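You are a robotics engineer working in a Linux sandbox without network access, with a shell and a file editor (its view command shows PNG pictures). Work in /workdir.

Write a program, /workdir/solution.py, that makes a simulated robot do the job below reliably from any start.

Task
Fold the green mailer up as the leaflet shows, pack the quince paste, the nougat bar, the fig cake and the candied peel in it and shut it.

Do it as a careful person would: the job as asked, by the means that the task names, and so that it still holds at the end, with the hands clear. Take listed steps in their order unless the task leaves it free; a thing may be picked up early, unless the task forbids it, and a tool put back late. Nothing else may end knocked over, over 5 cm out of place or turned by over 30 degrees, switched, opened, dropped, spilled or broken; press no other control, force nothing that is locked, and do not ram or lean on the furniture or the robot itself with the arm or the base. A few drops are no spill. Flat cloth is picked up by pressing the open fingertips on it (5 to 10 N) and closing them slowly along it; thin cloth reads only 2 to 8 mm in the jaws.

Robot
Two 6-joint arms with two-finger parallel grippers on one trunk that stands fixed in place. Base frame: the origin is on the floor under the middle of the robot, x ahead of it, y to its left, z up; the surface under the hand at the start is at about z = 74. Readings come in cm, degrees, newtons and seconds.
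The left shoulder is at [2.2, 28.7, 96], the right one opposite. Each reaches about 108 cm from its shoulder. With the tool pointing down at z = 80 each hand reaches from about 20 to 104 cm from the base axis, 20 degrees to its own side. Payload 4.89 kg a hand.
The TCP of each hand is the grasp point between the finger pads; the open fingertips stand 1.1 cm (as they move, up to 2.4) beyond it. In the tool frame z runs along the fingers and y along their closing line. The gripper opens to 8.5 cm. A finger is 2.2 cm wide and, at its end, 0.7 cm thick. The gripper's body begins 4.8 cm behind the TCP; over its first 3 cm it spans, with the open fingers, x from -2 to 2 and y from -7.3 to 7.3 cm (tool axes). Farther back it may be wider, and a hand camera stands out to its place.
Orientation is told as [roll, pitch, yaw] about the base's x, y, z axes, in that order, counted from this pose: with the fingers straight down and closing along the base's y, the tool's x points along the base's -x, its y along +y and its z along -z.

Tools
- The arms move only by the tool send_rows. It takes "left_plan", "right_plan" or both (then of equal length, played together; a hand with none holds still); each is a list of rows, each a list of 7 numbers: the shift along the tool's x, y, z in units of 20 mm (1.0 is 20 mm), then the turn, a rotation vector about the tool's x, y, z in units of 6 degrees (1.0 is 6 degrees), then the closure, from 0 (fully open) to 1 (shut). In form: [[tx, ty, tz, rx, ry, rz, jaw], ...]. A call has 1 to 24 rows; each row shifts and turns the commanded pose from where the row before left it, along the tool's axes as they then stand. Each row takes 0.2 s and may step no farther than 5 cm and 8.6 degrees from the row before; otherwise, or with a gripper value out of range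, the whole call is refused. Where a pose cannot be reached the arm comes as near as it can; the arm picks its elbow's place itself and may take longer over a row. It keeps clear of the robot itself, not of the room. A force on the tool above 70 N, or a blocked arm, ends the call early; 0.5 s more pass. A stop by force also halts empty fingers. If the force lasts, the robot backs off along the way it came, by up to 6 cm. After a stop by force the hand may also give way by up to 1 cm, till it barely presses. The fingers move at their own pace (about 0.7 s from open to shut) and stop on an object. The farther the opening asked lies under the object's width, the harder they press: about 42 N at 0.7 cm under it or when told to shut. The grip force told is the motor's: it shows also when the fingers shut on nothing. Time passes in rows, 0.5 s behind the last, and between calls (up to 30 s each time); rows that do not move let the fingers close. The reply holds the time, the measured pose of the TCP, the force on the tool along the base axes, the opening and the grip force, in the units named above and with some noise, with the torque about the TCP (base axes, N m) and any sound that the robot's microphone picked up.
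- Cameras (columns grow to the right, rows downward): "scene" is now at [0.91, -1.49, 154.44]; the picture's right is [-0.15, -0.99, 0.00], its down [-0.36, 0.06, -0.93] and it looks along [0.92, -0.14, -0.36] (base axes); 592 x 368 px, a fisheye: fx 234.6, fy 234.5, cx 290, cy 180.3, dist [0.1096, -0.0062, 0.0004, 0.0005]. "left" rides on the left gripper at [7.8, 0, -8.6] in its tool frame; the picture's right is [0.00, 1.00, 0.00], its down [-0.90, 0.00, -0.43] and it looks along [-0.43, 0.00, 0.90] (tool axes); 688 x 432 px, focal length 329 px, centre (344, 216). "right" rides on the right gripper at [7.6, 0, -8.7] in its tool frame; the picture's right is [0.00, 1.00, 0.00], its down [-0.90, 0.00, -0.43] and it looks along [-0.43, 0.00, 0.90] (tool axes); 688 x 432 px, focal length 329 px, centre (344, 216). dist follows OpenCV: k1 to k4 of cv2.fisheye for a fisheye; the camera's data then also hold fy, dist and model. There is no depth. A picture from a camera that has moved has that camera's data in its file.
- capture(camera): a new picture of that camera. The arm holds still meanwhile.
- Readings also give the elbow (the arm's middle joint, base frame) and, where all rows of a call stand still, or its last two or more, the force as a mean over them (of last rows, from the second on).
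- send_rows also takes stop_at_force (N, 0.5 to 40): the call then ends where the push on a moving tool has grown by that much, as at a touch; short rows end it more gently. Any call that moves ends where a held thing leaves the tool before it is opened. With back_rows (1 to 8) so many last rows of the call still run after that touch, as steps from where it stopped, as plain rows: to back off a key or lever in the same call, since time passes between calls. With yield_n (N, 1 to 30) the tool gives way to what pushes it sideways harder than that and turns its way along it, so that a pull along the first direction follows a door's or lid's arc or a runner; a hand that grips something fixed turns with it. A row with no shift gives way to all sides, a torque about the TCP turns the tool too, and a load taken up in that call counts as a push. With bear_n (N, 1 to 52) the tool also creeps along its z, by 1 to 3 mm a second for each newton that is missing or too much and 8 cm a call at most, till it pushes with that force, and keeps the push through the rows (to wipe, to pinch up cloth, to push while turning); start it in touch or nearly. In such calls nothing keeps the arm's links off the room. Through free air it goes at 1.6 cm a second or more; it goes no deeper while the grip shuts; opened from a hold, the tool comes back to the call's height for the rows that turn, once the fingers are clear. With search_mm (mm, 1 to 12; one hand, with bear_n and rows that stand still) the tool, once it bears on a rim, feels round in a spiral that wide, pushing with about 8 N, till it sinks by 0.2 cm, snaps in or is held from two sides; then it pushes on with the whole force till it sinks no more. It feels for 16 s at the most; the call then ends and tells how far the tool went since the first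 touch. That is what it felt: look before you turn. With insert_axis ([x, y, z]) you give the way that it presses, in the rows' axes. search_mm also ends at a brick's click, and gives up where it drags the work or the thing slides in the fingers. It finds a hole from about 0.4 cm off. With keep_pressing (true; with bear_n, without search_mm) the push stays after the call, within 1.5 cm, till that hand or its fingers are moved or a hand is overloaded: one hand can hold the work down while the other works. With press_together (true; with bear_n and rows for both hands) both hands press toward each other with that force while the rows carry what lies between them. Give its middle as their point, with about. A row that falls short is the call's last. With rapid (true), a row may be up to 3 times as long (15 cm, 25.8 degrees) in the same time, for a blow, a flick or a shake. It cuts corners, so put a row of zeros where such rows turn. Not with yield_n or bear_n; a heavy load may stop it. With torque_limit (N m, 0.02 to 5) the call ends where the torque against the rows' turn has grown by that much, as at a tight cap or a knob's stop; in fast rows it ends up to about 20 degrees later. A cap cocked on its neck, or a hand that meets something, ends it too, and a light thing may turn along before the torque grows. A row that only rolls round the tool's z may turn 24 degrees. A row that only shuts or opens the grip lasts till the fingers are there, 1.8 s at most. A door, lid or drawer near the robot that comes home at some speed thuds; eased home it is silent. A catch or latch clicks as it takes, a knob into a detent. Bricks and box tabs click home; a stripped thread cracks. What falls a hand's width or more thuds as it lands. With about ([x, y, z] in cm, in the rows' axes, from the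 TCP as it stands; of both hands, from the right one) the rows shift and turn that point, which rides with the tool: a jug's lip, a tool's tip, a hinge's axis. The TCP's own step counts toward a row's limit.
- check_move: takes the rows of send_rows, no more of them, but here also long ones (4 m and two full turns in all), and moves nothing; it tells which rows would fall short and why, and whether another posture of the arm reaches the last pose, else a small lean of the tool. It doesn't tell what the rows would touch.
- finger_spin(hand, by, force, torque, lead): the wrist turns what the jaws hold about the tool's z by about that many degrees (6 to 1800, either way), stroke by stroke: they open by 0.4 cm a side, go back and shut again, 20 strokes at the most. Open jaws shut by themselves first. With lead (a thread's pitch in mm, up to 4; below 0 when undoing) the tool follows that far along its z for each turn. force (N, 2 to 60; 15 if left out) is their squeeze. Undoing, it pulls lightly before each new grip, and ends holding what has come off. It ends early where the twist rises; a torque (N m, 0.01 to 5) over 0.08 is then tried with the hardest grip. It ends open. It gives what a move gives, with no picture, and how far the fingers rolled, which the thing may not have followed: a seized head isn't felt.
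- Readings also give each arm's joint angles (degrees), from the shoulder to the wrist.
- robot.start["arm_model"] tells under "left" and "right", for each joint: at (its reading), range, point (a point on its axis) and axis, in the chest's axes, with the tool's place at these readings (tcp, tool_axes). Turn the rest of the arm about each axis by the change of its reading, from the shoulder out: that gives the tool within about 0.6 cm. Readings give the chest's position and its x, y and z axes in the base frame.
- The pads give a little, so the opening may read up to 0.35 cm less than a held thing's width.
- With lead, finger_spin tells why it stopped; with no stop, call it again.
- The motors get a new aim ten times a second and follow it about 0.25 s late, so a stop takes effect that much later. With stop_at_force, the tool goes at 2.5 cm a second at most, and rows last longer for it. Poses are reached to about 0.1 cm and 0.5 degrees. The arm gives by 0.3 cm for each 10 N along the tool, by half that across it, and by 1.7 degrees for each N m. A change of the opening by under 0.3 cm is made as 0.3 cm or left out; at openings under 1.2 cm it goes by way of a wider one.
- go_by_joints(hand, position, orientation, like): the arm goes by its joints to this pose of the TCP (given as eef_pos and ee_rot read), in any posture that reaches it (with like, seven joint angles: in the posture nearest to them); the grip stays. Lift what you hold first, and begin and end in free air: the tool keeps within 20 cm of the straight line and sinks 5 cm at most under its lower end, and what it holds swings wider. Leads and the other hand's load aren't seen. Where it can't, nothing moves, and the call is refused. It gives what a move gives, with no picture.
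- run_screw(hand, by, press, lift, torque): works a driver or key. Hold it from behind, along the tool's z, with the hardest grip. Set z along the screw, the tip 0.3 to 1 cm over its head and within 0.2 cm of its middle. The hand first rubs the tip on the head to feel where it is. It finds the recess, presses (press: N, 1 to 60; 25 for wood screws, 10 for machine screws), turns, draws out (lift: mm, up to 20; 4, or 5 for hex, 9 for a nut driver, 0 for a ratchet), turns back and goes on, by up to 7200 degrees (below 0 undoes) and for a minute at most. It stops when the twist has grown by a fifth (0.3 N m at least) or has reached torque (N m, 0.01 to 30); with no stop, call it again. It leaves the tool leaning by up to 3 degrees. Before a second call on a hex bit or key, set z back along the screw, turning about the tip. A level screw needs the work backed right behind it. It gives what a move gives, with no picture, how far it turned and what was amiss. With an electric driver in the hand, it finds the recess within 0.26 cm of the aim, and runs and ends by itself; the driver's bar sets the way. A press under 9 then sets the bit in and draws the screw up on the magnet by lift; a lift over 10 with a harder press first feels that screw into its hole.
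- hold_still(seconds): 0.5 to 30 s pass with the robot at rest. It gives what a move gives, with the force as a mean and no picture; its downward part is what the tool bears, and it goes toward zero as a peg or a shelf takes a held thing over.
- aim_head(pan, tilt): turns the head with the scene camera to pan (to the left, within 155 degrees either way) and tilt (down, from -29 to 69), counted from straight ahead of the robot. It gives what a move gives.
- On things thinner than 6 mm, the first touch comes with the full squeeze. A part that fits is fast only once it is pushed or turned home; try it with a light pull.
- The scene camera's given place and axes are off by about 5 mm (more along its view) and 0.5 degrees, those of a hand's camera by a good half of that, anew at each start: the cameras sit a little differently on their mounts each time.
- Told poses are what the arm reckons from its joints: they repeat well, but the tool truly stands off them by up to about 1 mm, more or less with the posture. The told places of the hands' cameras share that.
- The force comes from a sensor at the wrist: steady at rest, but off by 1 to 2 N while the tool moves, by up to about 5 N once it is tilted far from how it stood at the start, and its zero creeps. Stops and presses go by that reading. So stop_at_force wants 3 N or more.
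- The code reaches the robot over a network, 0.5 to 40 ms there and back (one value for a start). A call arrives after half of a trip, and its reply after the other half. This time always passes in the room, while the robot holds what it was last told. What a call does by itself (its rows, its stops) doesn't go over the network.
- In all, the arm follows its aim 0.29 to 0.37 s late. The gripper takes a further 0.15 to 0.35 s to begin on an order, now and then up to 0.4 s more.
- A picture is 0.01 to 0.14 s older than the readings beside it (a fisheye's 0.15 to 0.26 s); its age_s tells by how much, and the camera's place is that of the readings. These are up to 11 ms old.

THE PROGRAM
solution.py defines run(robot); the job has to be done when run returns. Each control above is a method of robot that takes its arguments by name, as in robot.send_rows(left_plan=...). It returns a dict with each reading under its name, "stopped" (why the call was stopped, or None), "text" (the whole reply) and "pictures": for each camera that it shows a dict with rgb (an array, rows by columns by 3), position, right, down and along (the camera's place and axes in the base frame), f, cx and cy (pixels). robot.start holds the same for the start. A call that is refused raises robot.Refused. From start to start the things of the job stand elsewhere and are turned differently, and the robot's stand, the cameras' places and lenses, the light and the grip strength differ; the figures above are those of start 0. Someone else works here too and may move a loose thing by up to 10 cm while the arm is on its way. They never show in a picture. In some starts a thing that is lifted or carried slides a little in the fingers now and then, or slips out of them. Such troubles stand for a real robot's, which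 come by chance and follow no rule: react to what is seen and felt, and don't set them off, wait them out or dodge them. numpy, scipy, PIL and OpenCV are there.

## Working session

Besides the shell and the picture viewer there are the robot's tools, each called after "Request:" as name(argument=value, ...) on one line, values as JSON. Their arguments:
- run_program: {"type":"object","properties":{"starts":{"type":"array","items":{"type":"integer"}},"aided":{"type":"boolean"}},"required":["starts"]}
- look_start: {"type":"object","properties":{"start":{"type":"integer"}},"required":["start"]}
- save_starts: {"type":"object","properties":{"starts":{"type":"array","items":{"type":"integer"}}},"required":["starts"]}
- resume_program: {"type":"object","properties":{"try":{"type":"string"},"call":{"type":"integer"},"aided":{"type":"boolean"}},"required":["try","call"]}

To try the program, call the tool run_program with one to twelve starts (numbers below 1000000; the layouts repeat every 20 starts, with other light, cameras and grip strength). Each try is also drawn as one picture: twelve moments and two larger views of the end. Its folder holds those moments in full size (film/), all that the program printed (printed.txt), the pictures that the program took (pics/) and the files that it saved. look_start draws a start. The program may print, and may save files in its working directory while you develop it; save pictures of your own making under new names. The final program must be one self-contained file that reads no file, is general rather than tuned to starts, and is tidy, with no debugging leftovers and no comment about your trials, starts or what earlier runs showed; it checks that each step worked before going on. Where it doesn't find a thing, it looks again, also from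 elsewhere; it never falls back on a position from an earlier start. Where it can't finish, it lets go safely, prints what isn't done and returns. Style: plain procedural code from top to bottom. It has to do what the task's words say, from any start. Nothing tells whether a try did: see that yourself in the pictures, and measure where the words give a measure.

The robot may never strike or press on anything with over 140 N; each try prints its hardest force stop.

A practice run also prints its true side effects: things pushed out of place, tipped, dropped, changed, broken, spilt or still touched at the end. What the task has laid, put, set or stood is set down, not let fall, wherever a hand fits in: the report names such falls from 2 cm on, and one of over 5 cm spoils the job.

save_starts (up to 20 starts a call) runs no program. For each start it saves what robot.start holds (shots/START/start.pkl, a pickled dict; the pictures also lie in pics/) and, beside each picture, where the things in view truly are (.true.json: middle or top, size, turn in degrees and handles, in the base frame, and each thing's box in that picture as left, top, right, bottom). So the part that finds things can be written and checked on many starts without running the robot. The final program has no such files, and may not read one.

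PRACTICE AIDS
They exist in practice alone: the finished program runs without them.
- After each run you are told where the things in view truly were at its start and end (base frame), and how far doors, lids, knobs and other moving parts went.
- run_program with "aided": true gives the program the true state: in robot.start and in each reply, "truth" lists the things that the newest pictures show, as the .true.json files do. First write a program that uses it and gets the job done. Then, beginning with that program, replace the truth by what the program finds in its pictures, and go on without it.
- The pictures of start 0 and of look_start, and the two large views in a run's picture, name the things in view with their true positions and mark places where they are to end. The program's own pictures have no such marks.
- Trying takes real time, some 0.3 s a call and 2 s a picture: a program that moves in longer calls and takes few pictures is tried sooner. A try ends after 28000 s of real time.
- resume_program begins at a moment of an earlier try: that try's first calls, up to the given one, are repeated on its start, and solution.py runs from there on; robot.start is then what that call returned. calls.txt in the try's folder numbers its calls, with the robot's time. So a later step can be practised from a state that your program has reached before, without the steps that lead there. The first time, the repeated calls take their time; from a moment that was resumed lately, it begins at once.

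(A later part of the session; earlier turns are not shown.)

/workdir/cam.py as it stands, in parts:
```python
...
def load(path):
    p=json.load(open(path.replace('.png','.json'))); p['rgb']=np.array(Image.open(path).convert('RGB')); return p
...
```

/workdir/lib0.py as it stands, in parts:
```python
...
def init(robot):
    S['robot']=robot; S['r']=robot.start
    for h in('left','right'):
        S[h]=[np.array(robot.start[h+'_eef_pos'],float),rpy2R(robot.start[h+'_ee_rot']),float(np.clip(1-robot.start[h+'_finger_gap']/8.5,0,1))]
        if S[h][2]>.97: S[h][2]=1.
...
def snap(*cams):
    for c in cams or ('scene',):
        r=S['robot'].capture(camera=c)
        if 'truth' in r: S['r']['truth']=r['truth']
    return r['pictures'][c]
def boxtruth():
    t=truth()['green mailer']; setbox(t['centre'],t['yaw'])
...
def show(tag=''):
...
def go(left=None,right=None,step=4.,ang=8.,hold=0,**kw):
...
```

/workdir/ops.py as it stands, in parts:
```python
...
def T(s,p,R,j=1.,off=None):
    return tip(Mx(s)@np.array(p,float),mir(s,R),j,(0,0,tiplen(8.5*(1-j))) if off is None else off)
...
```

```bash
cd /workdir; cat ops.py
```

```text
D=frame(-W,-U)
def A(*a): return np.array(a,float)
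def sup(R,n): return abs(n@R[:,0])*1.1+abs(n@R[:,1])*.7
def press(h,p,R,j=1.,deep=.6):
    gap=8.5*(1-j); off=(0,0,tiplen(gap))
    low=.75*(abs(R[2,0])*1.1+abs(R[2,1])*.7)+abs(R[2,1])*gap/2
    return [tip(A(*p,.3+low+z),R,j,off) for z in (6,.8,-deep)]
def shift(c1,yaw1):
    c0=S['c'][:2].copy(); yaw0=np.degrees(np.arctan2(S['B'][1,0],S['B'][0,0]))
    P={'left':A(-15.6,7.0,-.08),'right':A(15.6,-7.0,-.08)}
    go(**{h:[tip(p+np.sign(p)*A(1,1,0)+z*W,D) for z in (6,1)] for h,p in P.items()},hold=1)
    go(**{h:[tip(p+np.sign(p)*A(1,1,0),D),tip(p,D)] for h,p in P.items()},step=.7); show('caged')
    w={h:[] for h in P}
    for t in np.linspace(0,1,5)[1:]:
        setbox(c0+t*(np.array(c1)-c0),yaw0+t*(yaw1-yaw0))
        for h in P: w[h].append(tip(P[h],D))
    go(**w,step=2,hold=1); show('moved')
    go(**{h:[tip(p+np.sign(p)*A(.6,.6,0)+z*W,D) for z in (0,8)] for h,p in P.items()})
RR=rot(U,25)@D
def crease_back():
    RL=rot(U,-20)@rot(V,-35)@rot(W,-90)@D
    l=press('left',(-3,8.7),RL)
    go(left=l[:2],right=[tip([5,-15,8],RR),tip([5,-15,-3.],RR)],hold=1)
    go(left=l[2],right=tip([5,-12,-3.],RR),step=1,hold=1); show('hold')
    at=lambda a: tip(A(5,5.65-17.02*cosd(a),17.02*sind(a))+RR@A(1.1,0,2),RR)
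    go(right=[at(a) for a in range(0,71,10)],hold=2); show('up')
    go(right=[at(a) for a in range(60,19,-10)]+[tip([5,-17,4],RR)],hold=1); show('down')
def front_wall():
    RL=rot(U,-40)@D
    l=press('left',(-2.8,.6),RL,0,.9)
    go(left=[rel('left',[0,0,6]),tip([-2.8,1,12],RL,0),tip([-2.8,1.2,4.5],RL,0)],right=tip([3,-15,-3],RR),hold=1); show('over')
    go(left=l[1:],step=1,hold=1); show('hold')
    def at(a):
        if a<=60: return tip(A(3,-5.65-5.72*cosd(a),5.72*sind(a))+RR@A(1.1,0,2),RR)
        n=A(0,-sind(a),-cosd(a)); d=A(0,-cosd(a),sind(a))
        return tip(A(3,-5.65,.15)+d*3.9+n*(.15+sup(RR,n)),RR)
    go(right=[tip([3,-12,-3],RR)]+[at(a) for a in (0,15,30,45,60,75,90,105,120,135,148)]); go(right=[at(156),at(164)],step=.4,hold=2); show('over')
    go(right=[at(a) for a in (150,135,120,100,80,60)]+[tip([3,-14,10],RR)]); show('back')
def back_wall(top=154):
    RL=rot(V,-30)@rot(W,90)@D
    l=press('left',(-17.5,0),RL,0,.9)
    RB=rot(U,10)@D
    go(left=[rel('left',[0,2,10]),tip([-17.5,0,12],RL,0)]+l[:2],right=[tip([8,-10,22],RB),tip([1,20,22],RB),tip([1,28.5,16],RB),tip([1,28.5,6.5],RB)],hold=1)
    go(left=l[2],step=.6,hold=1); show('hold')
    def at(a):
        if a<=90: return tip(A(1,5.65+21.8*cosd(a),21.8*sind(a))+RB@A(-1.1,0,2.8),RB)
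        n=A(0,sind(a),-cosd(a)); d=A(0,cosd(a),sind(a))
        return tip(A(1,5.65,.15)+d*18+n*(.15+sup(RB,n)),RB)
    go(right=[at(a) for a in (30,40,50,60,70,80,90,100,110,120,130,140,149)],hold=1); show('over')
    go(right=[at(a) for a in (140,130,120,110,100,90,80,70,62)]+[tip([8,22,26],RB)]); show('back')
    go(left=rel('left',[-3,0,10]),right=tip([22,10,26],D))
def Mx(s): return np.diag([s,1.,1.])
def mir(s,R): return Mx(s)@R@np.diag([1.,s,1.])
def T(s,p,R,j=1.,off=None):
    return tip(Mx(s)@np.array(p,float),mir(s,R),j,(0,0,tiplen(8.5*(1-j))) if off is None else off)
def hands(s): return ('right','left') if s>0 else ('left','right')
DR=frame(-W,-V)
def pinch(s,tilt=2,lift=0,j=1.,back=0):
    R=rot(U,tilt)@rot(V,-25)@DR
    p=A(-3.5,-5.65,.15+lift)+rot(U,tilt)@A(0,0,2.6)-back*R[:,2]
    return T(s,p,R,j,(0,0,2.4))
def grab_front(s):
    w,h=hands(s)
    go(**{h:[pinch(s,15,j=.5,back=9),pinch(s,15,j=.5)]},hold=1)
    go(**{h:pinch(s,15)},hold=4); show('pinched')
    go(**{h:pinch(s)},hold=1); show('held')
def ear_path(s,f,R,v0,angs):
    out=[]
    for a in angs:
        d=A(cosd(a),-f*sind(a),0); n=A(-sind(a),-f*cosd(a),0)
        out.append(T(s,A(9.5,f*v0,2.9)+d*3.6-n*(.15+sup(R,n)),R))
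    return out
def park(s): return T(s,[24,-2,20],rot(V,15)@D,S[hands(s)[0]][2])
def release_front(s):
    w,h=hands(s)
    go(**{h:pinch(s,5,j=.6)},hold=3)
    go(**{h:[pinch(s,5,j=.6,back=10),park(-s)]}); show('released')
def ears(s):
    w,h=hands(s)
    R=rot(V,45)@D
    go(**{w:[T(s,[20,-11,10],R),T(s,[13,-11,4],R)]+ear_path(s,-1,R,5.75,(-35,0,20,40,60,80,100,120,135,150))},step=3,hold=2); show('front ear')
    go(**{w:ear_path(s,-1,R,5.75,(130,110,90,70,55))+[T(s,[17,-4,4],R)]},step=3); show('back')
    R=rot(U,8)@rot(V,45)@D
    go(**{w:[T(s,[18.5,0,4],R),T(s,[18.5,11,3.2],R),T(s,[13.3,11,2.9],R)]+ear_path(s,1,R,7.1,(-15,0,20,40,60,80,100,120,135,150))},step=3,hold=2); show('back ear')
    go(**{w:ear_path(s,1,R,7.1,(130,110,90,70,55))+[T(s,[19,3,4],R),park(s)]},step=3); show('back')
DL=frame(-W,V)
def lidpinch(s,th,lift=0,j=1.,back=0,flex=0):
    R=rot(U,th+flex-90)@rot(V,-10)@DL
    p=A(-4.5,5.65,.15+lift)+5.8*A(0,cosd(th),sind(th))+9.6*A(0,cosd(th+flex),sind(th+flex))-back*R[:,2]
    return T(s,p,R,j,(0,0,2.4))
def grab_lid(s,th=66):
    w,h=hands(s)
    go(**{h:[T(s,[-16,8,28],lidpinch(1,th)[1]*0+rot(U,th-90)@rot(V,-10)@DL,0),lidpinch(s,th,j=0,back=9),lidpinch(s,th,j=0,back=.5)]},hold=1)
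    go(**{h:lidpinch(s,th,flex=3)},hold=5); show('lid pinched')
def release_lid(s,th):
    w,h=hands(s)
    go(**{h:lidpinch(s,th,flex=3)})
    go(**{h:lidpinch(s,th,j=.2,flex=3)},hold=3)
    go(**{h:[lidpinch(s,th,j=.2,back=9,flex=3),T(s,[-22,5,28],D,.2)]}); show('released')
def side_up(s):
    w,h=hands(s)
    R=rot(V,45)@D
    go(**{h:lidpinch(s,56,7),w:T(s,[27,1,3],R)},step=2,hold=1); show('lifted')
    go(**{w:T(s,[19.7,1,1.1],R)},step=2)
    go(**{h:[lidpinch(s,66,0,flex=3),lidpinch(s,90,0,flex=8)]},step=1.5,hold=1); show('propped')
    def at(a,r=10):
        d=A(cosd(a),0,sind(a)); n=A(-sind(a),0,cosd(a))
        return T(s,A(9.83,1-min(1,a/60),.15)+d*r-n*(.15+sup(R,n)),R)
    go(**{w:[at(a) for a in (20,30,45,60,75,90)]},step=2,hold=1); show('side up')
    go(**{w:[at(a) for a in (70,50,32)]+[T(s,[23,0,5],R)]},step=3)
def roll_pose(s,phi,al,g=None,r=3.3):
    Bp=A(9.83-.67*sind(phi/2),0,5.96+.67*cosd(phi/2))
    P=Bp+r*A(-sind(phi),0,cosd(phi))+.15*A(cosd(phi),0,sind(phi))
    R=rot(V,al)@D; c=A(cosd(al),0,-sind(al))
    if phi<45: P=P+c*.7*(1-phi/45)
    if g is None: g=(9.98-P[0])/cosd(al)
    return T(s,P+c*g/2,R,float(1-g/8.5))
def roll(s):
    w,h=hands(s)
    R=rot(V,45)@D
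    go(**{w:T(s,[22,0,4.5],R,1-5.5/8.5)},hold=1); show('turned'); snap(h)
    def at(a):
        return T(s,A(9.83,0,.15)+A(cosd(a),0,sind(a))*9.8+A(sind(a),0,-cosd(a))*.2+A(.707,0,-.707)*3.3,R,1-5.5/8.5)
    go(**{w:[at(a) for a in (45,60,75)]+[roll_pose(s,p,45,5.5) for p in (0,20)]},step=2,hold=1); show('20')
    go(**{w:[roll_pose(s,p,45,5.5) for p in (40,60,75,90)]},step=1.5,hold=1); show('90'); snap(h)
    for p,al in ((112,34),(135,22),(155,12),(170,5)):
        go(**{w:roll_pose(s,p,al)},step=1,ang=5,hold=2); show(f'{p}')
    snap(h,w)
    q=roll_pose(s,180,0); q[2]=1.
    go(**{w:q},hold=4); show('shut')
    q=list(q); q[2]=.6
    go(**{w:q},hold=3); show('open')
    go(**{w:rel(w,[0,0,10])},hold=1); show('away')
def wait(t): S['r']=S['robot'].hold_still(seconds=t)
def crease_back():
    RL=rot(U,-20)@rot(V,-35)@rot(W,-90)@D
    l=press('left',(-3,8.7),RL)
    go(left=l[:2],right=[tip([5,-15,8],RR),tip([5,-15,-3.],RR)],hold=1)
    go(left=l[2],right=tip([5,-12,-3.],RR),step=1,hold=1); show('hold')
    at=lambda a: tip(A(5,5.65-17.02*cosd(a),17.02*sind(a))+RR@A(1.1,0,2),RR)
    go(right=[at(a) for a in range(0,71,10)],hold=2); wait(4); show('up')
    go(right=[at(a) for a in range(60,19,-10)]+[tip([5,-17,4],RR)],hold=1); show('down')
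def front_wall():
    RL=rot(U,-30)@D; R=rot(U,25)@rot(V,12)@D
    l=press('left',(-4,1.5),RL,0,.9)
    go(left=[rel('left',[0,0,6]),tip([-4,3,12],RL,0),tip([-4,2.6,5.5],RL,0)],right=tip([5.5,-15,-3],R),hold=1); show('over')
    go(left=l[1:],step=1,hold=1); show('hold')
    def at(a):
        if a<=60: return tip(A(5.5,-5.65-5.72*cosd(a),5.72*sind(a))+R@A(1.1,0,2),R)
        n=A(0,-sind(a),-cosd(a)); d=A(0,-cosd(a),sind(a))
        return tip(A(5.5,-5.65,.15)+d*4.2+n*(.15+sup(R,n)),R)
    go(right=[tip([5.5,-12,-3],R)]+[at(a) for a in (0,15,30,45,60,75,90,105,120,135,145)]); go(right=at(152),step=.4,hold=2); show('over')
    wait(6); show('held')
    go(right=[at(a) for a in (140,120,100,80,60)]+[tip([5.5,-14,10],R)]); show('back')
def back_wall():
    RL=rot(V,-30)@rot(W,90)@D
    l=press('left',(-17.8,0),RL,0,.9)
    RB=rot(U,10)@DR
    go(left=[rel('left',[0,2,10]),tip([-17.8,0,12],RL,0)]+l[:2],right=[tip([8,-10,22],RB),tip([1,18,22],RB),tip([1,27.5,18],RB),tip([1,27.5,8.5],RB)],hold=1)
    go(left=l[2],step=.6,hold=1); show('hold')
    def at(a,r=18.5,R=RB):
        if a<=90: return tip(A(1,5.65+21.8*cosd(a),21.8*sind(a))+R@A(0,1,2.6),R)
        n=A(0,sind(a),-cosd(a)); d=A(0,cosd(a),sind(a))
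        return tip(A(1,5.65,.15)+d*r+n*(.15+sup(R,n)),R)
    go(right=[at(a) for a in (30,40,50,60,70,80,90,100,110,120,130)]+[at(138,17,DR)],hold=1); show('over')
    go(right=[at(144,12,DR),at(150,7,DR),at(154,5,DR)],step=1.5); go(right=at(160,4.8,DR),step=.3,hold=1); show('over')
    wait(6); show('held')
    go(right=[at(150,7,DR),at(140,12,DR),at(132,18,DR)]+[at(a) for a in (120,110,100,90,80)]+[tip([8,14,26],RB)]); show('back')
    go(left=rel('left',[-3,0,10]),right=tip([22,0,26],D)); show('away')
def side_up(s):
    w,h=hands(s)
    R=rot(V,45)@D
    go(**{h:pinch(s,28,7),w:T(s,[27,1,3],R)},step=2,hold=1); show('lifted')
    go(**{w:T(s,[19.7,1,1.1],R)},step=2)
    go(**{h:pinch(s)},step=1.5,hold=1); show('propped')
    def at(a,r=10):
        d=A(cosd(a),0,sind(a)); n=A(-sind(a),0,cosd(a))
        return T(s,A(9.83,1-min(1,a/60),.15)+d*r-n*(.15+sup(R,n)),R)
    go(**{w:[at(a) for a in (20,30,45,60,75,90)]},step=2,hold=1); show('side up')
    go(**{w:[at(a) for a in (70,50,32)]+[T(s,[23,0,5],R)]},step=3)
def back_wall(a0=33):
    RL=rot(V,-30)@rot(W,90)@D
    l=press('left',(-17.8,0),RL,0,.9)
    RS=rot(V,45)@D; RT=rot(V,10)@D
    v0=5.65+19.8*cosd(a0)
    go(left=[rel('left',[0,2,10]),tip([-17.8,0,12],RL,0)]+l[:2],right=[tip([16,-8,14],RS),tip([19,v0,12],RS),tip([15,v0,5],RS)],hold=1)
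    go(left=l[2],right=tip([6,v0,5],RS),step=1.5,hold=1); show('hold')
    def at(a,r=19.6,R=RS,u=6):
        n=A(0,sind(a),-cosd(a)); d=A(0,cosd(a),sind(a))
        return tip(A(u,5.65,.15)+d*r+n*(.15+sup(R,n)+3.4*max(0,cosd(a))),R)
    go(right=[at(a) for a in (a0,45,60,70,80,90,100,110,120,130)]+[at(139,17,RT,2)],hold=1); show('over')
    go(right=[at(145,12,RT,1),at(150,7,RT,1),at(154,5,RT,1)],step=1.5); go(right=at(160,4.8,RT,1),step=.3,hold=1); show('over')
    wait(6); show('held')
    go(right=[at(150,7,RT,1),at(143,12,RT,1),at(136,17,RT,2)]+[at(a) for a in (125,110,100,90,82)]+[tip([20,9,24],RS)]); show('back')
    go(left=rel('left',[-3,0,10]),right=park(1)); show('away')
def front_wall():
    RL=rot(U,-35)@D
    l=press('left',(0,1.6),RL,0,1.5)
    go(left=[rel('left',[0,0,6]),tip([0,4,12],RL,0),tip([0,3,6],RL,0)],right=tip([2.4,-15,-3],RR),hold=1); show('over')
    go(left=l[1:],step=1,hold=1); show('hold')
    def at(a):
        R=rot(U,np.interp(a,(60,120),(25,35)))@D
        if a<=60: return tip(A(2.4,-5.65-5.72*cosd(a),5.72*sind(a))+R@A(1.1,0,2),R)
        n=A(0,-sind(a),-cosd(a)); d=A(0,-cosd(a),sind(a))
        return tip(A(2.4*(150-a)/90,-5.65,.15)+d*3.8+n*(.15+sup(R,n)),R)
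    go(right=[tip([2.4,-12,-3],RR)]+[at(a) for a in (0,15,30,45,60,75,90,105,120,135,145)]); go(right=at(152),step=.4,hold=2); show('over')
    wait(6); show('held')
    go(right=[at(a) for a in (140,120,100,80,60)]+[tip([5.5,-14,10],RR)]); show('back')
def ear_path(s,f,R,v0,angs,w=1.9):
    out=[]
    for a in angs:
        d=A(cosd(a),-f*sind(a),0); n=A(-sind(a),-f*cosd(a),0)
        out.append(T(s,A(9.5,f*v0,w)+d*3.6-n*(.15+sup(R,n)),R))
    return out
def ears(s):
    w,h=hands(s)
    R=rot(V,45)@D
    go(**{w:[T(s,[20,-11,10],R),T(s,[13,-11,3],R)]+ear_path(s,-1,R,5.7,(-35,0,20,40,60,80,100,120,135))},step=3,hold=2); wait(4); show('front ear')
    go(**{w:ear_path(s,-1,R,5.7,(110,90,70,55))+[T(s,[17,-4,3],R)]},step=3); show('back')
    go(**{w:[T(s,[18.5,0,3],R),T(s,[18.5,11,2.2],R),T(s,[13.3,11,1.9],R)]+ear_path(s,1,R,5.7,(-30,0,20,40,60,80,100,120,132))},step=3,hold=2); wait(5); show('back ear')
    go(**{w:ear_path(s,1,R,5.7,(110,90,70,55))+[T(s,[19,3,4],R),park(s)]},step=3); show('back')
def roll(s):
    w,h=hands(s)
    R=rot(V,45)@D
    go(**{w:T(s,[22,0,4.5],R,1-5.5/8.5)},hold=1); show('turned')
    def at(a):
        return T(s,A(9.83,0,.15)+A(cosd(a),0,sind(a))*9.8+A(sind(a),0,-cosd(a))*.2+A(.707,0,-.707)*3.3,R,1-5.5/8.5)
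    go(**{w:[at(a) for a in (45,60,75)]+[roll_pose(s,p,45,5.5) for p in (0,20)]},step=2,hold=1); show('20')
    go(**{w:[roll_pose(s,p,45,5.5) for p in (40,60,75,90)]},step=1.5,hold=1); show('90')
    for p,al in ((112,34),(135,22),(155,12),(170,5)):
        go(**{w:roll_pose(s,p,al)},step=1,ang=5,hold=2); show(f'{p}')
    q=roll_pose(s,180,0); q[2]=1.
    go(**{w:q},hold=4); show('shut')
    for k in range(2): go(**{w:rel(w,[0,0,-.3])},hold=2); show('down')
    go(**{w:rel(w,[0,0,0],.6)},hold=3); show('open')
    go(**{w:rel(w,[0,0,10])},hold=1); show('away')
RF=rot(U,30)@D
def under(u,r,a,g,c,R=RF):
    return tip(A(u,-11.37+r-r*cosd(a),r*sind(a))+R@A(1.1+g,0,c),R)
def crease_back():
    RL=rot(U,-20)@rot(V,-35)@rot(W,-90)@D
    l=press('left',(-3,8.7),RL)
    go(left=l[:2],right=[under(3,17.02,0,1.2,-8),under(3,17.02,0,1.2,-2)],hold=1)
    go(left=l[2],right=[under(3,17.02,0,1.2,3.2),under(3,17.02,0,.55,3.6)],step=1,hold=1); show('hold')
    go(right=rel('right',[0,0,4]),step=.8)
    go(right=[under(3,17.02,a,0,2) for a in range(20,71,10)],step=2,hold=2); wait(4); show('up')
    go(right=[under(3,17.02,a,0,2) for a in range(60,19,-10)]+[under(3,17.02,10,1.5,0)],step=3); show('down')
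def front_wall():
    RL=rot(U,-33)@D
    l=press('left',(-1,1.6),RL,0,1.1)
    go(left=[rel('left',[0,0,6]),tip([-1,3.6,9],RL,0),tip([-1,3,6],RL,0)],right=[under(2.4,5.72,0,1.5,-2),under(2.4,5.72,0,1.2,3.2)],hold=1); show('over')
    go(left=l[1:],step=1,hold=1); show('hold')
    go(right=under(2.4,5.72,0,.55,3.6),step=.5)
    go(right=rel('right',[0,0,3.6]),step=.6); show('lifted')
    def at(a):
        R=rot(U,np.interp(a,(60,120),(30,35)))@D
        if a<=60: return under(2.4,5.72,a,0,1.8)
        n=A(0,-sind(a),-cosd(a)); d=A(0,-cosd(a),sind(a))
        return tip(A(2.4*(150-a)/90,-5.65,.15)+d*3.8+n*(.15+sup(R,n)),R)
    go(right=[at(a) for a in (30,45,60,75,90,105,120,135)],step=1); go(right=[at(145),at(152)],step=.3,hold=2); show('over')
    wait(6); show('held')
    go(right=[at(a) for a in (140,120,100,80,60)]+[tip([5.5,-14,10],RR)]); show('back')
def ear_path(s,f,R,angs,r=3.7):
    out=[]
    for a,w in angs:
        d=A(cosd(a),-f*sind(a),0); n=A(-sind(a),-f*cosd(a),0)
        out.append(T(s,A(9.5,f*5.65,w)+d*r-n*(.15+sup(R,n)),R))
    return out
def ears(s):
    w,h=hands(s)
    R=rot(V,45)@D
    IN=[(a,2.6) for a in (-35,0,20,40,60,80,100)]; ON=[(120,2.2),(135,1.8),(150,1.4)]; OUT=[(a,1.6) for a in (120,100,80,60)]
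    go(**{w:[T(s,[20,-11,10],R),T(s,[13,-11,3],R)]+ear_path(s,-1,R,IN+ON)},step=3,hold=2); wait(5); show('front ear')
    go(**{w:ear_path(s,-1,R,OUT)+[T(s,[17,-4,3],R)]},step=3); show('back')
    go(**{w:[T(s,[18.5,0,3],R),T(s,[18.5,11,2.6],R),T(s,[13.3,11,2.6],R)]+ear_path(s,1,R,IN+ON)},step=3,hold=2); wait(5); show('back ear')
    go(**{w:ear_path(s,1,R,OUT)+[T(s,[19,3,4],R),park(s)]},step=3); show('back')
```

```bash
cd /workdir; cat dry.py; cat d1.py; cat mont.py; cat last.sh; ls runs/031_start2 runs/031_start2/pics; tail -15 runs/031_start2/calls.txt; tail -20 log.txt
```

```text
import pickle,numpy as np,copy
from scipy.spatial.transform import Rotation as Rot
from scipy.spatial import cKDTree
R0=np.diag([-1.,1,-1])
ST=pickle.load(open('/workdir/shots/2/start.pkl','rb'))
IDX=[0,1,3,4,5,6]
class Arm:
    def __init__(s,h):
        m=ST['arm_model'][h]; s.h=h
        s.q0=np.array(m['at'])[IDX]; s.rng=np.array(m['range'])[IDX]
        s.pt=np.array(m['point'])[IDX]+[0,0,96]; s.ax=np.array(m['axis'])[IDX]; s.ax/=np.linalg.norm(s.ax,axis=1)[:,None]
        s.tcp=np.array(m['tcp'])+[0,0,96]; s.R=Rot.from_matrix(np.array(m['tool_axes']).T).as_matrix(); s.q=s.q0.copy()
    def fk(s,q):
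        R=np.eye(3); t=np.zeros(3); P=[]; Ax=[]
        for i in range(6):
            P.append(R@s.pt[i]+t); Ax.append(R@s.ax[i])
            r=Rot.from_rotvec(Ax[-1]*np.radians(q[i]-s.q0[i])).as_matrix()
            R=r@R; t=r@(t-P[-1])+P[-1]
        return R@s.tcp+t,R@s.R,np.array(P),np.array(Ax)
    def ik(s,p,R):
        q=s.q.copy()
        for _ in range(40):
            p0,Ra,P,Ax=s.fk(q)
            e=np.r_[p-p0,30*Rot.from_matrix(R@Ra.T).as_rotvec()]
            if np.linalg.norm(e)<.02: break
            J=np.r_[np.cross(Ax,p0-P).T,30*Ax.T]
            d=np.degrees(J.T@np.linalg.solve(J@J.T+.5*np.eye(6),e))
            q=np.clip(q+d*min(1,15/np.abs(d).max()),s.rng[:,0],s.rng[:,1])
        s.q=q; s.err=np.linalg.norm(e)
    def caps(s):
        p,R,P,Ax=s.fk(s.q); z=R[:,2]; w=p-24.2*z
        el=P[2]+Ax[2]*((P[1]-P[2])@Ax[2])
        u=(P[4]-P[3]); u/=np.linalg.norm(u); v=w-P[4]; v/=np.linalg.norm(v)
        return {'upper':(P[1],el,6),'elbow':(el,P[2],6.2),'fore':(P[2],P[3],4.5),'w1':(P[3]-u*2.5,P[4],4.2),'w2':(P[4]-v*2.5,w,4.2),'w3':(w-z*3,p-15*z,4.)}
def boxpts(c,h,d=.5):
    g=[np.linspace(-a,a,max(2,int(2*a/d)+1)) for a in h]
    P=np.stack(np.meshgrid(*g,indexing='ij'),-1).reshape(-1,3)
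    return P[(np.abs(np.abs(P)-h)<1e-6).any(1)]+c
HC={}
def handpts(gap):
    k=round(gap*4)/4
    if k in HC: return HC[k]
    s=k/2; t=np.sqrt(5.75**2-(s-.57)**2)-3.32; P=[]; N=[]
    for d in np.arange(0,9.1,.4):
        o=np.interp(d,[0,.8,3.75,5.1,8.8],[s+.7,s+1.25,s+1.4,s+3.15,max(6.2,min(7.3,s+4.5))]); i=s if d<3.75 else np.interp(d,[3.75,7],[s,0])
        xw=np.interp(d,[0,3.75,4.2,7,7.5],[1.1,1.1,1.5,1.95,1.95])
        for sg in(-1,1):
            for y in np.linspace(i,o,max(2,int((o-i)/.6)+1)):
                for x in(-xw,0,xw): P.append([x,sg*y,t-d]); N.append('finger')
    for nm,c,h in(('body',[0,0,-7.5],[2,4.5,1.6]),('body',[0,0,-12],[3.75,3.9,3.2]),('cam',[8.1,0,-9.7],[1.7,1.5,1.6]),('cam',[5.5,0,-11.3],[1.8,.7,1]),('block',[-4.7,0,-10],[1.1,1.9,1.9])):
        b=boxpts(np.array(c),np.array(h),.7); P+=list(b); N+=[nm]*len(b)
    HC[k]=np.array(P),np.array(N); return HC[k]
class Refused(Exception): pass
class Fake:
    Refused=Refused
    def __init__(s,verbose=True):
        s.arm={h:Arm(h) for h in('left','right')}; s.pose={h:list(s.arm[h].fk(s.arm[h].q)[:2]) for h in s.arm}
        s.gap={h:8.5 for h in s.arm}; s.t=0; s.reset(); s.start=s.reply(); s.obst=None
    def reset(s): s.w={}
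    def note(s,k,v,info=''):
        if k not in s.w or v<s.w[k][0]: s.w[k]=(v,info)
    def report(s):
        o=' '.join(f'{k}={v:.1f}{"("+i+")" if i else ""}' for k,(v,i) in sorted(s.w.items())); s.reset(); return o
    def reply(s):
        r=dict(stopped=None,text='',clock=s.t,pictures={})
        for h in s.arm:
            p,R=s.pose[h]; r[h+'_eef_pos']=list(p); r[h+'_ee_rot']=list(Rot.from_matrix(R@R0).as_euler('xyz',degrees=True))
            r[h+'_finger_gap']=s.gap[h]; r[h+'_contact_force']=[0,0,0]; r[h+'_finger_force']=0; r[h+'_torque']=[0,0,0]
        return r
    def cloud(s,h):
        p,R=s.pose[h]; P,N=handpts(s.gap[h]); P=P@R.T+p; rad=np.zeros(len(P)); P=[P]; N=[N]; rad=[rad]
        for n,(a,b,r) in s.arm[h].caps().items():
            k=int(np.linalg.norm(b-a)/1.5)+2; P.append(np.linspace(a,b,k)); N.append([n]*k); rad.append([r]*k)
        return np.concatenate(P),np.concatenate(N),np.concatenate(rad)
    def check(s):
        C={h:s.cloud(h) for h in s.arm}
        (P,N,r),(Q,M,t)=C['left'],C['right']
        for rr in np.unique(t):
            k=np.where(t==rr)[0]; d,i=cKDTree(Q[k]).query(P); d=d-r-rr; j=d.argmin(); s.note('gap',d[j],N[j]+'-'+M[k[i[j]]])
        for h,(P,N,r) in C.items():
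            a=s.arm[h]; z=np.where((N!='finger')&(P[:,0]+r>getattr(s,'edge',0)),P[:,2]-r-74,99); j=z.argmin(); s.note('tab',z[j],h[0]+N[j])
            m=np.minimum(a.q-a.rng[:,0],a.rng[:,1]-a.q); s.note('lim',m.min(),h[0]+str(m.argmin()))
            s.note('sing',min(abs(a.q[4]),180-abs(a.q[4])),h[0])
            if a.err>.1: s.note('ERR',-a.err,h[0])
            if s.obst is not None:
                for nm,O in s.obst().items():
                    d,i=cKDTree(O).query(P); d=d-r; j=d.argmin(); s.note(nm+h[0],d[j],N[j])
    def send_rows(s,left_plan=None,right_plan=None,**kw):
        plans={h:p for h,p in(('left',left_plan),('right',right_plan)) if p}
        for i in range(len(next(iter(plans.values())))):
            for h,pl in plans.items():
                r=np.array(pl[i]); p,R=s.pose[h]
                assert np.linalg.norm(r[:3])*2<=5.001 and (np.linalg.norm(r[3:6])*6<=8.61 or np.abs(r[3:5]).max()<1e-6)
                s.pose[h]=[p+R@r[:3]*2,R@Rot.from_rotvec(np.radians(r[3:6]*6)).as_matrix()]; s.gap[h]=8.5*(1-r[6]); s.arm[h].ik(*s.pose[h])
            s.t+=.2; s.check()
        s.t+=.5
        return s.reply()
    def hold_still(s,seconds): s.t+=seconds; return s.reply()
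    def capture(s,camera): return dict(pictures={camera:None})
exec(open('lib0.py').read()); exec(open('ops.py').read())
import dry,sys
F=dry.Fake()
def show(t=''): print(t,F.report())
def log(*a): pass
def snap(*a): pass
x=float(sys.argv[1]); F.edge=x-8.2
init(F); setbox((x+5,0),-99)
shift((x,0),-90); crease_back(); front_wall(); back_wall(); grab_front(1); ears(1); side_up(1); roll(1)
import sys,glob,os
from PIL import Image,ImageDraw
d=sorted(glob.glob('/workdir/runs/*'))[-1]
args=sys.argv[1:]
if args and args[0].startswith('r='): d=sorted(glob.glob('/workdir/runs/'+args.pop(0)[2:]+'*'))[-1]
cols=2; sc=1.
while args and '=' in args[0]:
    k,v=args.pop(0).split('=')
    if k=='c': cols=int(v)
    if k=='s': sc=float(v)
fs=[f for f in sorted(glob.glob(d+'/pics/*.png')) if not os.path.basename(f).startswith('000')]
print(d,[os.path.basename(f)[:-4] for f in fs][-40:])
if args: fs=[f for a in args for f in (fs[int(a):] if a.startswith('-') else fs) if a.startswith('-') or a in os.path.basename(f)]
w,h=int(688*sc),int(432*sc)
M=Image.new('RGB',(w*cols,h*((len(fs)+cols-1)//cols)))
for i,f in enumerate(fs):
    im=Image.open(f).convert('RGB')
    if 'scene' not in f: im=im.rotate(180).resize((w,h),Image.LANCZOS)
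    else:
        import cam,numpy as np
        p=cam.load(f)
        c=cam.proj(p,[float(os.environ.get('CX',58)),float(os.environ.get('CY',-4)),78]); im=im.crop((c[0]-100,c[1]-63,c[0]+100,c[1]+63)).resize((w,h),Image.LANCZOS)
    ImageDraw.Draw(im).text((4,4),os.path.basename(f),fill='yellow')
    M.paste(im,((i%cols)*w,(i//cols)*h))
M.save('/workdir/pics/a.png')
#!/bin/bash
d=$(ls -d /workdir/runs/* | sort | tail -1); echo $d; cat $d/printed.txt | cut -c1-${1:-220}
runs/031_start2:
calls.txt
film
film.png
pics
printed.txt
solution.py

runs/031_start2/pics:
076_scene.json
076_scene.png
078_left.json
078_left.png
079_right.json
079_right.png
086_left.json
086_left.png
087_right.json
087_right.png
090_left.json
090_left.png
093_left.json
093_left.png
094_right.json
094_right.png
56 139.4 s capture
57 139.4 s capture
58 141.8 s send_rows
59 143.5 s send_rows
60 145.2 s send_rows
61 147.6 s send_rows
62 149.1 s send_rows
63 149.1 s capture
64 149.1 s capture
65 151.0 s send_rows
66 152.5 s send_rows
67 152.6 s capture
68 153.9 s send_rows
69 153.9 s capture
70 153.9 s capturetail: cannot open 'log.txt' for reading: No such file or directory
```

View /workdir/pics/a.png

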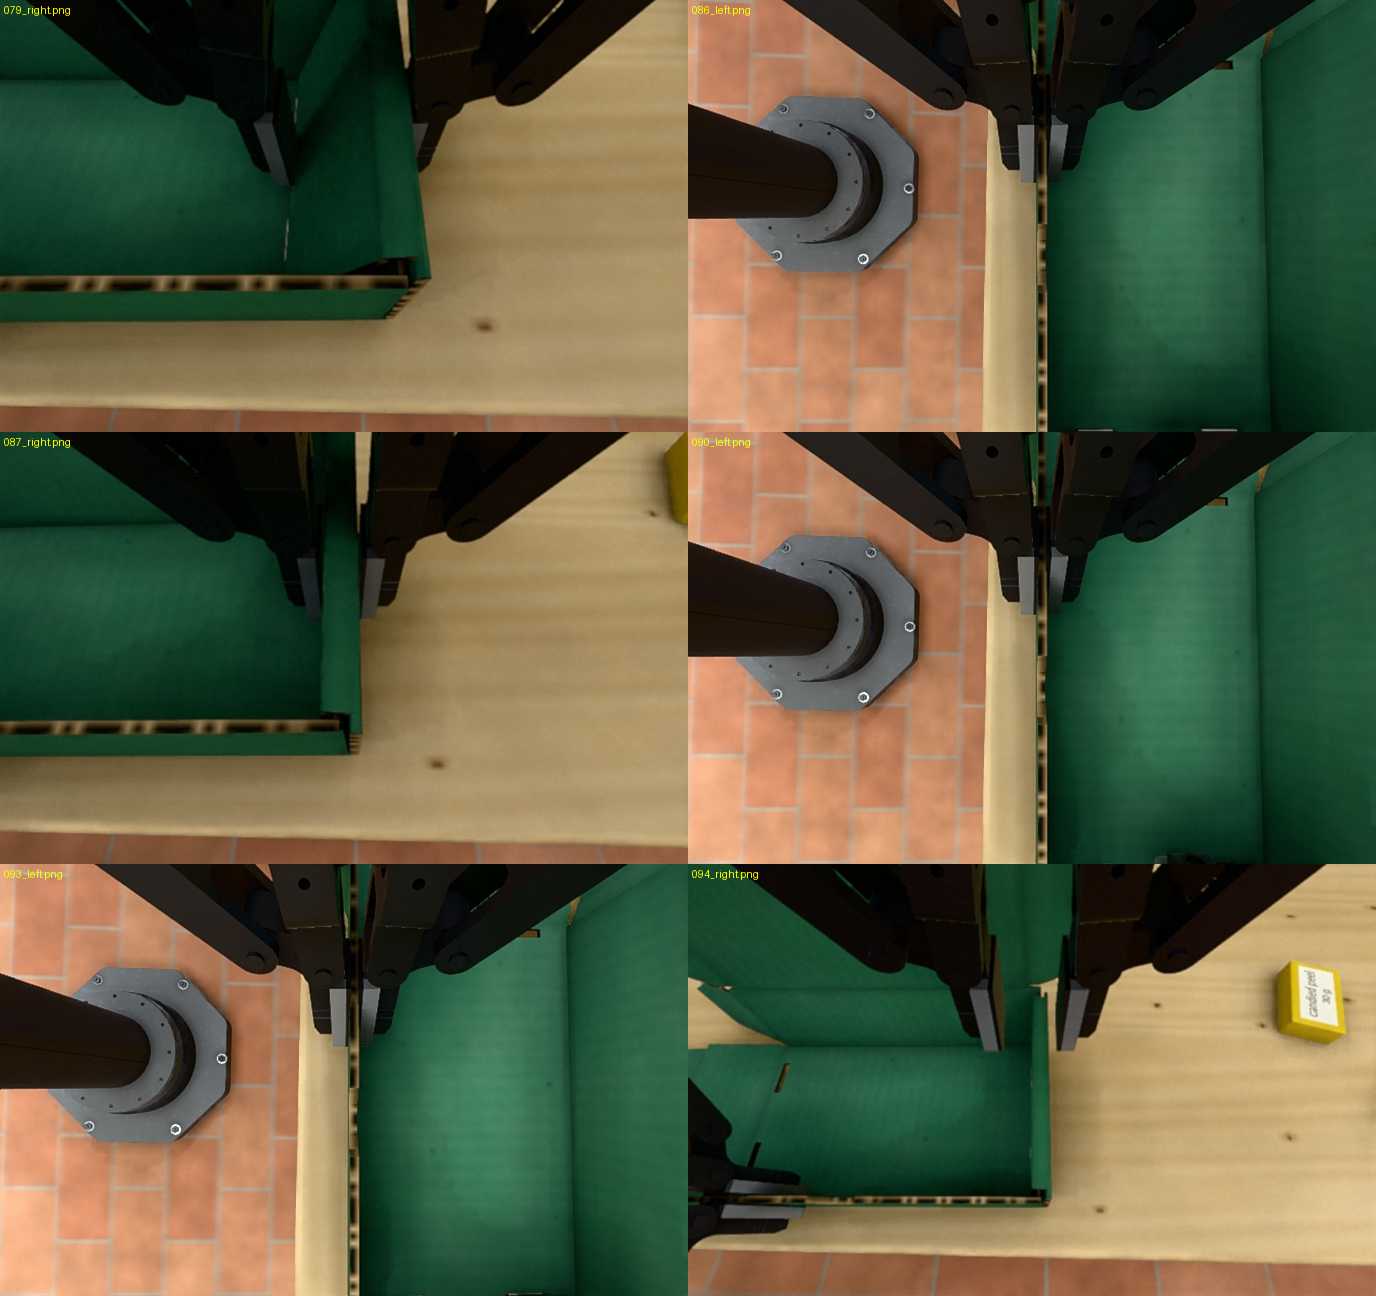

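```bash
cd /workdir; python -c "
import json
t=json.load(open('shots/2/pics/000_scene.true.json'))
for x in (t if isinstance(t,list) else t.values()): print(str(x)[:330])
"
cat > solution.py <<'E'
exec(open('/workdir/lib0.py').read()); exec(open('/workdir/ops.py').read())
def loc(): snap(); boxtruth()
def run(robot):
    init(robot); loc(); show('start')
    go(right=[T(1,[9.4,0,10],D),T(1,[9.4,0,6.6],D)],hold=3); show('over')
    for w in (6.2,5.9,5.6,5.3,5.0):
        go(right=T(1,[9.4,0,w],D),step=.3,hold=2); snap(); show(f'{w}')
    go(right=T(1,[9.4,0,12],D),hold=1); snap('left','right'); show('away')
E
```

```text
0.0
[{'name': 'green mailer', 'centre': [66.0, -10.1, 74.1], 'size': [19.6, 11.3, 0.3], 'yaw': -91.0, 'tilt': 0, 'foot_top_z': [74.0, 74.3], 'box': [277, 157, 326, 179]}, {'name': 'quince paste', 'centre': [71.8, 21.7, 74.9], 'size': [6.2, 4.0, 1.8], 'yaw': 14.0, 'tilt': 0, 'foot_top_z': [74.0, 75.8], 'box': [223, 153, 234, 167]}, {
```

Request:
resume_program(try="031_start2", call=68, aided=true)

```text
start 2: the program ran to its end; ended at 164 s after 15 calls; force stops 0; side effects: gift box front is still touched; picture: runs/032_start2/film.png
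truly, at the start (base frame, cm): green mailer middle [66.0, -10.1, 74.1], turned -91.0 degrees; quince paste middle [71.8, 21.7, 74.9], turned 14.0 degrees; green mailer inside top [66.4, -10.1, 74.3], turned -91.0 degrees; nougat bar middle [87.4, 9.5, 74.8], turned -157.0 degrees; fig cake middle [55.8, -45.0, 74.9], turned -163.0 degrees; candied peel middle [66.6, -39.1, 74.8], turned -16.0 degrees; green mailer left inner wall middle [66.3, 9.1, 74.1], turned to 0.0 degrees (shut 90.0, open 0.0); green mailer left wall top middle [66.3, 5.9, 74.1], turned to 0.0 degrees (shut 90.0, open 0.0); green mailer left outer wall middle [66.2, 2.7, 74.1], turned to -0.0 degrees (shut 90.0, open 0.0); green mailer left front ear middle [57.8, 2.0, 74.1], turned to -0.0 degrees (shut 90.0, open 0.0); green mailer left back ear middle [74.6, 1.8, 74.1], turned to 0.0 degrees (shut 90.0, open 0.0); green mailer front wall middle [57.5, -9.9, 74.1], turned to 0.0 degrees (shut 90.0, open 0.0); green mailer left lid wing middle [83.2, 0.5, 74.1], turned to 0.0 degrees (shut 90.0, open 0.0); green mailer back wall middle [74.6, -10.2, 74.1], turned to -0.0 degrees (shut 90.0, open 0.0); green mailer right inner wall middle [65.8, -29.2, 74.1], turned to 0.0 degrees (shut 90.0, open 0.0); green mailer right wall top middle [65.8, -26.0, 74.1], turned to 0.0 degrees (shut 90.0, open 0.0)
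truly, at the end (base frame, cm): green mailer middle [56.3, -8.2, 74.2], turned -89.0 degrees; quince paste middle [71.8, 21.7, 74.9], turned 14.0 degrees; green mailer inside top [56.7, -8.2, 74.4], turned -89.0 degrees; nougat bar middle [87.4, 9.5, 74.8], turned -157.0 degrees; fig cake middle [55.8, -45.0, 74.9], turned -163.0 degrees; candied peel middle [66.6, -39.1, 74.8], turned -16.0 degrees; green mailer front wall middle [50.6, -8.3, 77.1], turned to 88.1 degrees (shut 90.0, open 0.0); green mailer right lid wing middle [62.2, -18.8, 85.7], turned to 0.6 degrees (shut 90.0, open 0.0); green mailer left front ear middle [49.5, 3.6, 76.9], turned to -18.6 degrees (shut 90.0, open 0.0); green mailer right wall top middle [56.5, -17.7, 80.1], turned to 89.6 degrees (shut 90.0, open 0.0); green mailer left outer wall middle [56.1, 4.6, 74.2], turned to 0.9 degrees (shut 90.0, open 0.0); green mailer right inner wall middle [56.5, -17.3, 77.2], turned to 89.7 degrees (shut 90.0, open 0.0); green mailer right outer wall middle [56.5, -18.0, 77.2], turned to 89.5 degrees (shut 90.0, open 0.0); green mailer lid middle [62.0, -8.0, 85.5], turned to 4.0 degrees (shut 90.0, open 0.0); green mailer right front ear middle [53.3, -17.7, 77.1], turned to 89.5 degrees (shut 90.0, open 0.0); green mailer tuck flap middle [61.8, -7.9, 93.5], turned to 0.7 degrees (shut 90.0, open 0.0)
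truly, parts that move: green mailer left inner wall turns from 90 (shut) to 0 (open) degrees: 0 at the start, 0 to 0 on the way, 0 at the end; green mailer left wall top turns from 90 (shut) to 0 (open) degrees: 0 at the start, -0.2 to 0 on the way, -0.2 at the end; green mailer left outer wall turns from 90 (shut) to 0 (open) degrees: -0 at the start, -0 to 2.4 on the way, 0.9 at the end; green mailer left front ear turns from 90 (shut) to 0 (open) degrees: -0 at the start, -18.6 to -0 on the way, -18.6 at the end; green mailer left back ear turns from 90 (shut) to 0 (open) degrees: 0 at the start, 0 to 0 on the way, 0 at the end; green mailer front wall turns from 90 (shut) to 0 (open) degrees: 0 at the start, 0 to 90.7 on the way, 88.1 at the end; green mailer left lid wing turns from 90 (shut) to 0 (open) degrees: 0 at the start, 0 to 0 on the way, 0 at the end; green mailer back wall turns from 90 (shut) to 0 (open) degrees: -0 at the start, -0 to 87.3 on the way, 87.3 at the end
```

```bash
cd /workdir; cat log.txt; rm log.txt
```

```text
[154] start |l -3.71 -5.69 2.80 F -0.4 -0.5 3.9 g0.32 |r 8.87 0.07 10.88 F 0.2 -0.7 -0.2 g2.03 |M 56.3 -8.2 74.3 -89 1 | BW=84 FW=88 LFE=-19 LOW=1 lid=5 RFE=90 RIW=101 ROW=90 RWT=78
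[156] over |l -3.71 -5.69 2.80 F -0.5 -0.7 3.9 g0.32 |r 9.42 0.04 6.65 F 0.6 0.6 1.0 |
  !! heard: click, click
[157] 6.2 |l -3.66 -5.67 2.72 F -1.1 -0.7 0.1 g0.29 |r 9.44 0.08 6.26 F 1.4 0.3 2.2 |M 56.3 -8.1 74.2 -89 0 | BW=87 lid=5 RIW=98 RWT=81
[158] 5.9 |l -3.65 -5.67 2.70 F -1.6 -0.7 -1.3 g0.29 |r 9.45 0.06 6.16 F 1.6 -0.5 5.5 |M 56.3 -8.1 74.1 -89 0 |
[160] 5.6 |l -3.65 -5.68 2.70 F -1.3 -0.3 -1.6 g0.29 |r 9.37 0.06 6.14 F 1.3 -2.4 12.4 | ROW=90
[161] 5.3 |l -3.65 -5.68 2.70 F -1.3 0.1 -2.1 g0.29 |r 9.34 0.08 6.10 F 2.0 -4.3 18.7 | RIW=93 RWT=87
[162] 5.0 |l -3.64 -5.68 2.70 F -0.9 0.4 -2.2 g0.29 |r 9.33 0.08 6.07 F 0.3 -5.3 24.7 | RIW=90 RWT=91
[164] away |l -3.61 -5.67 2.74 F -0.5 -0.8 -0.3 g0.29 |r 9.37 0.08 12.03 F 1.1 0.1 -0.2 |M 56.3 -8.2 74.2 -89 0 | ROW=90 RWT=90 TF=1
```

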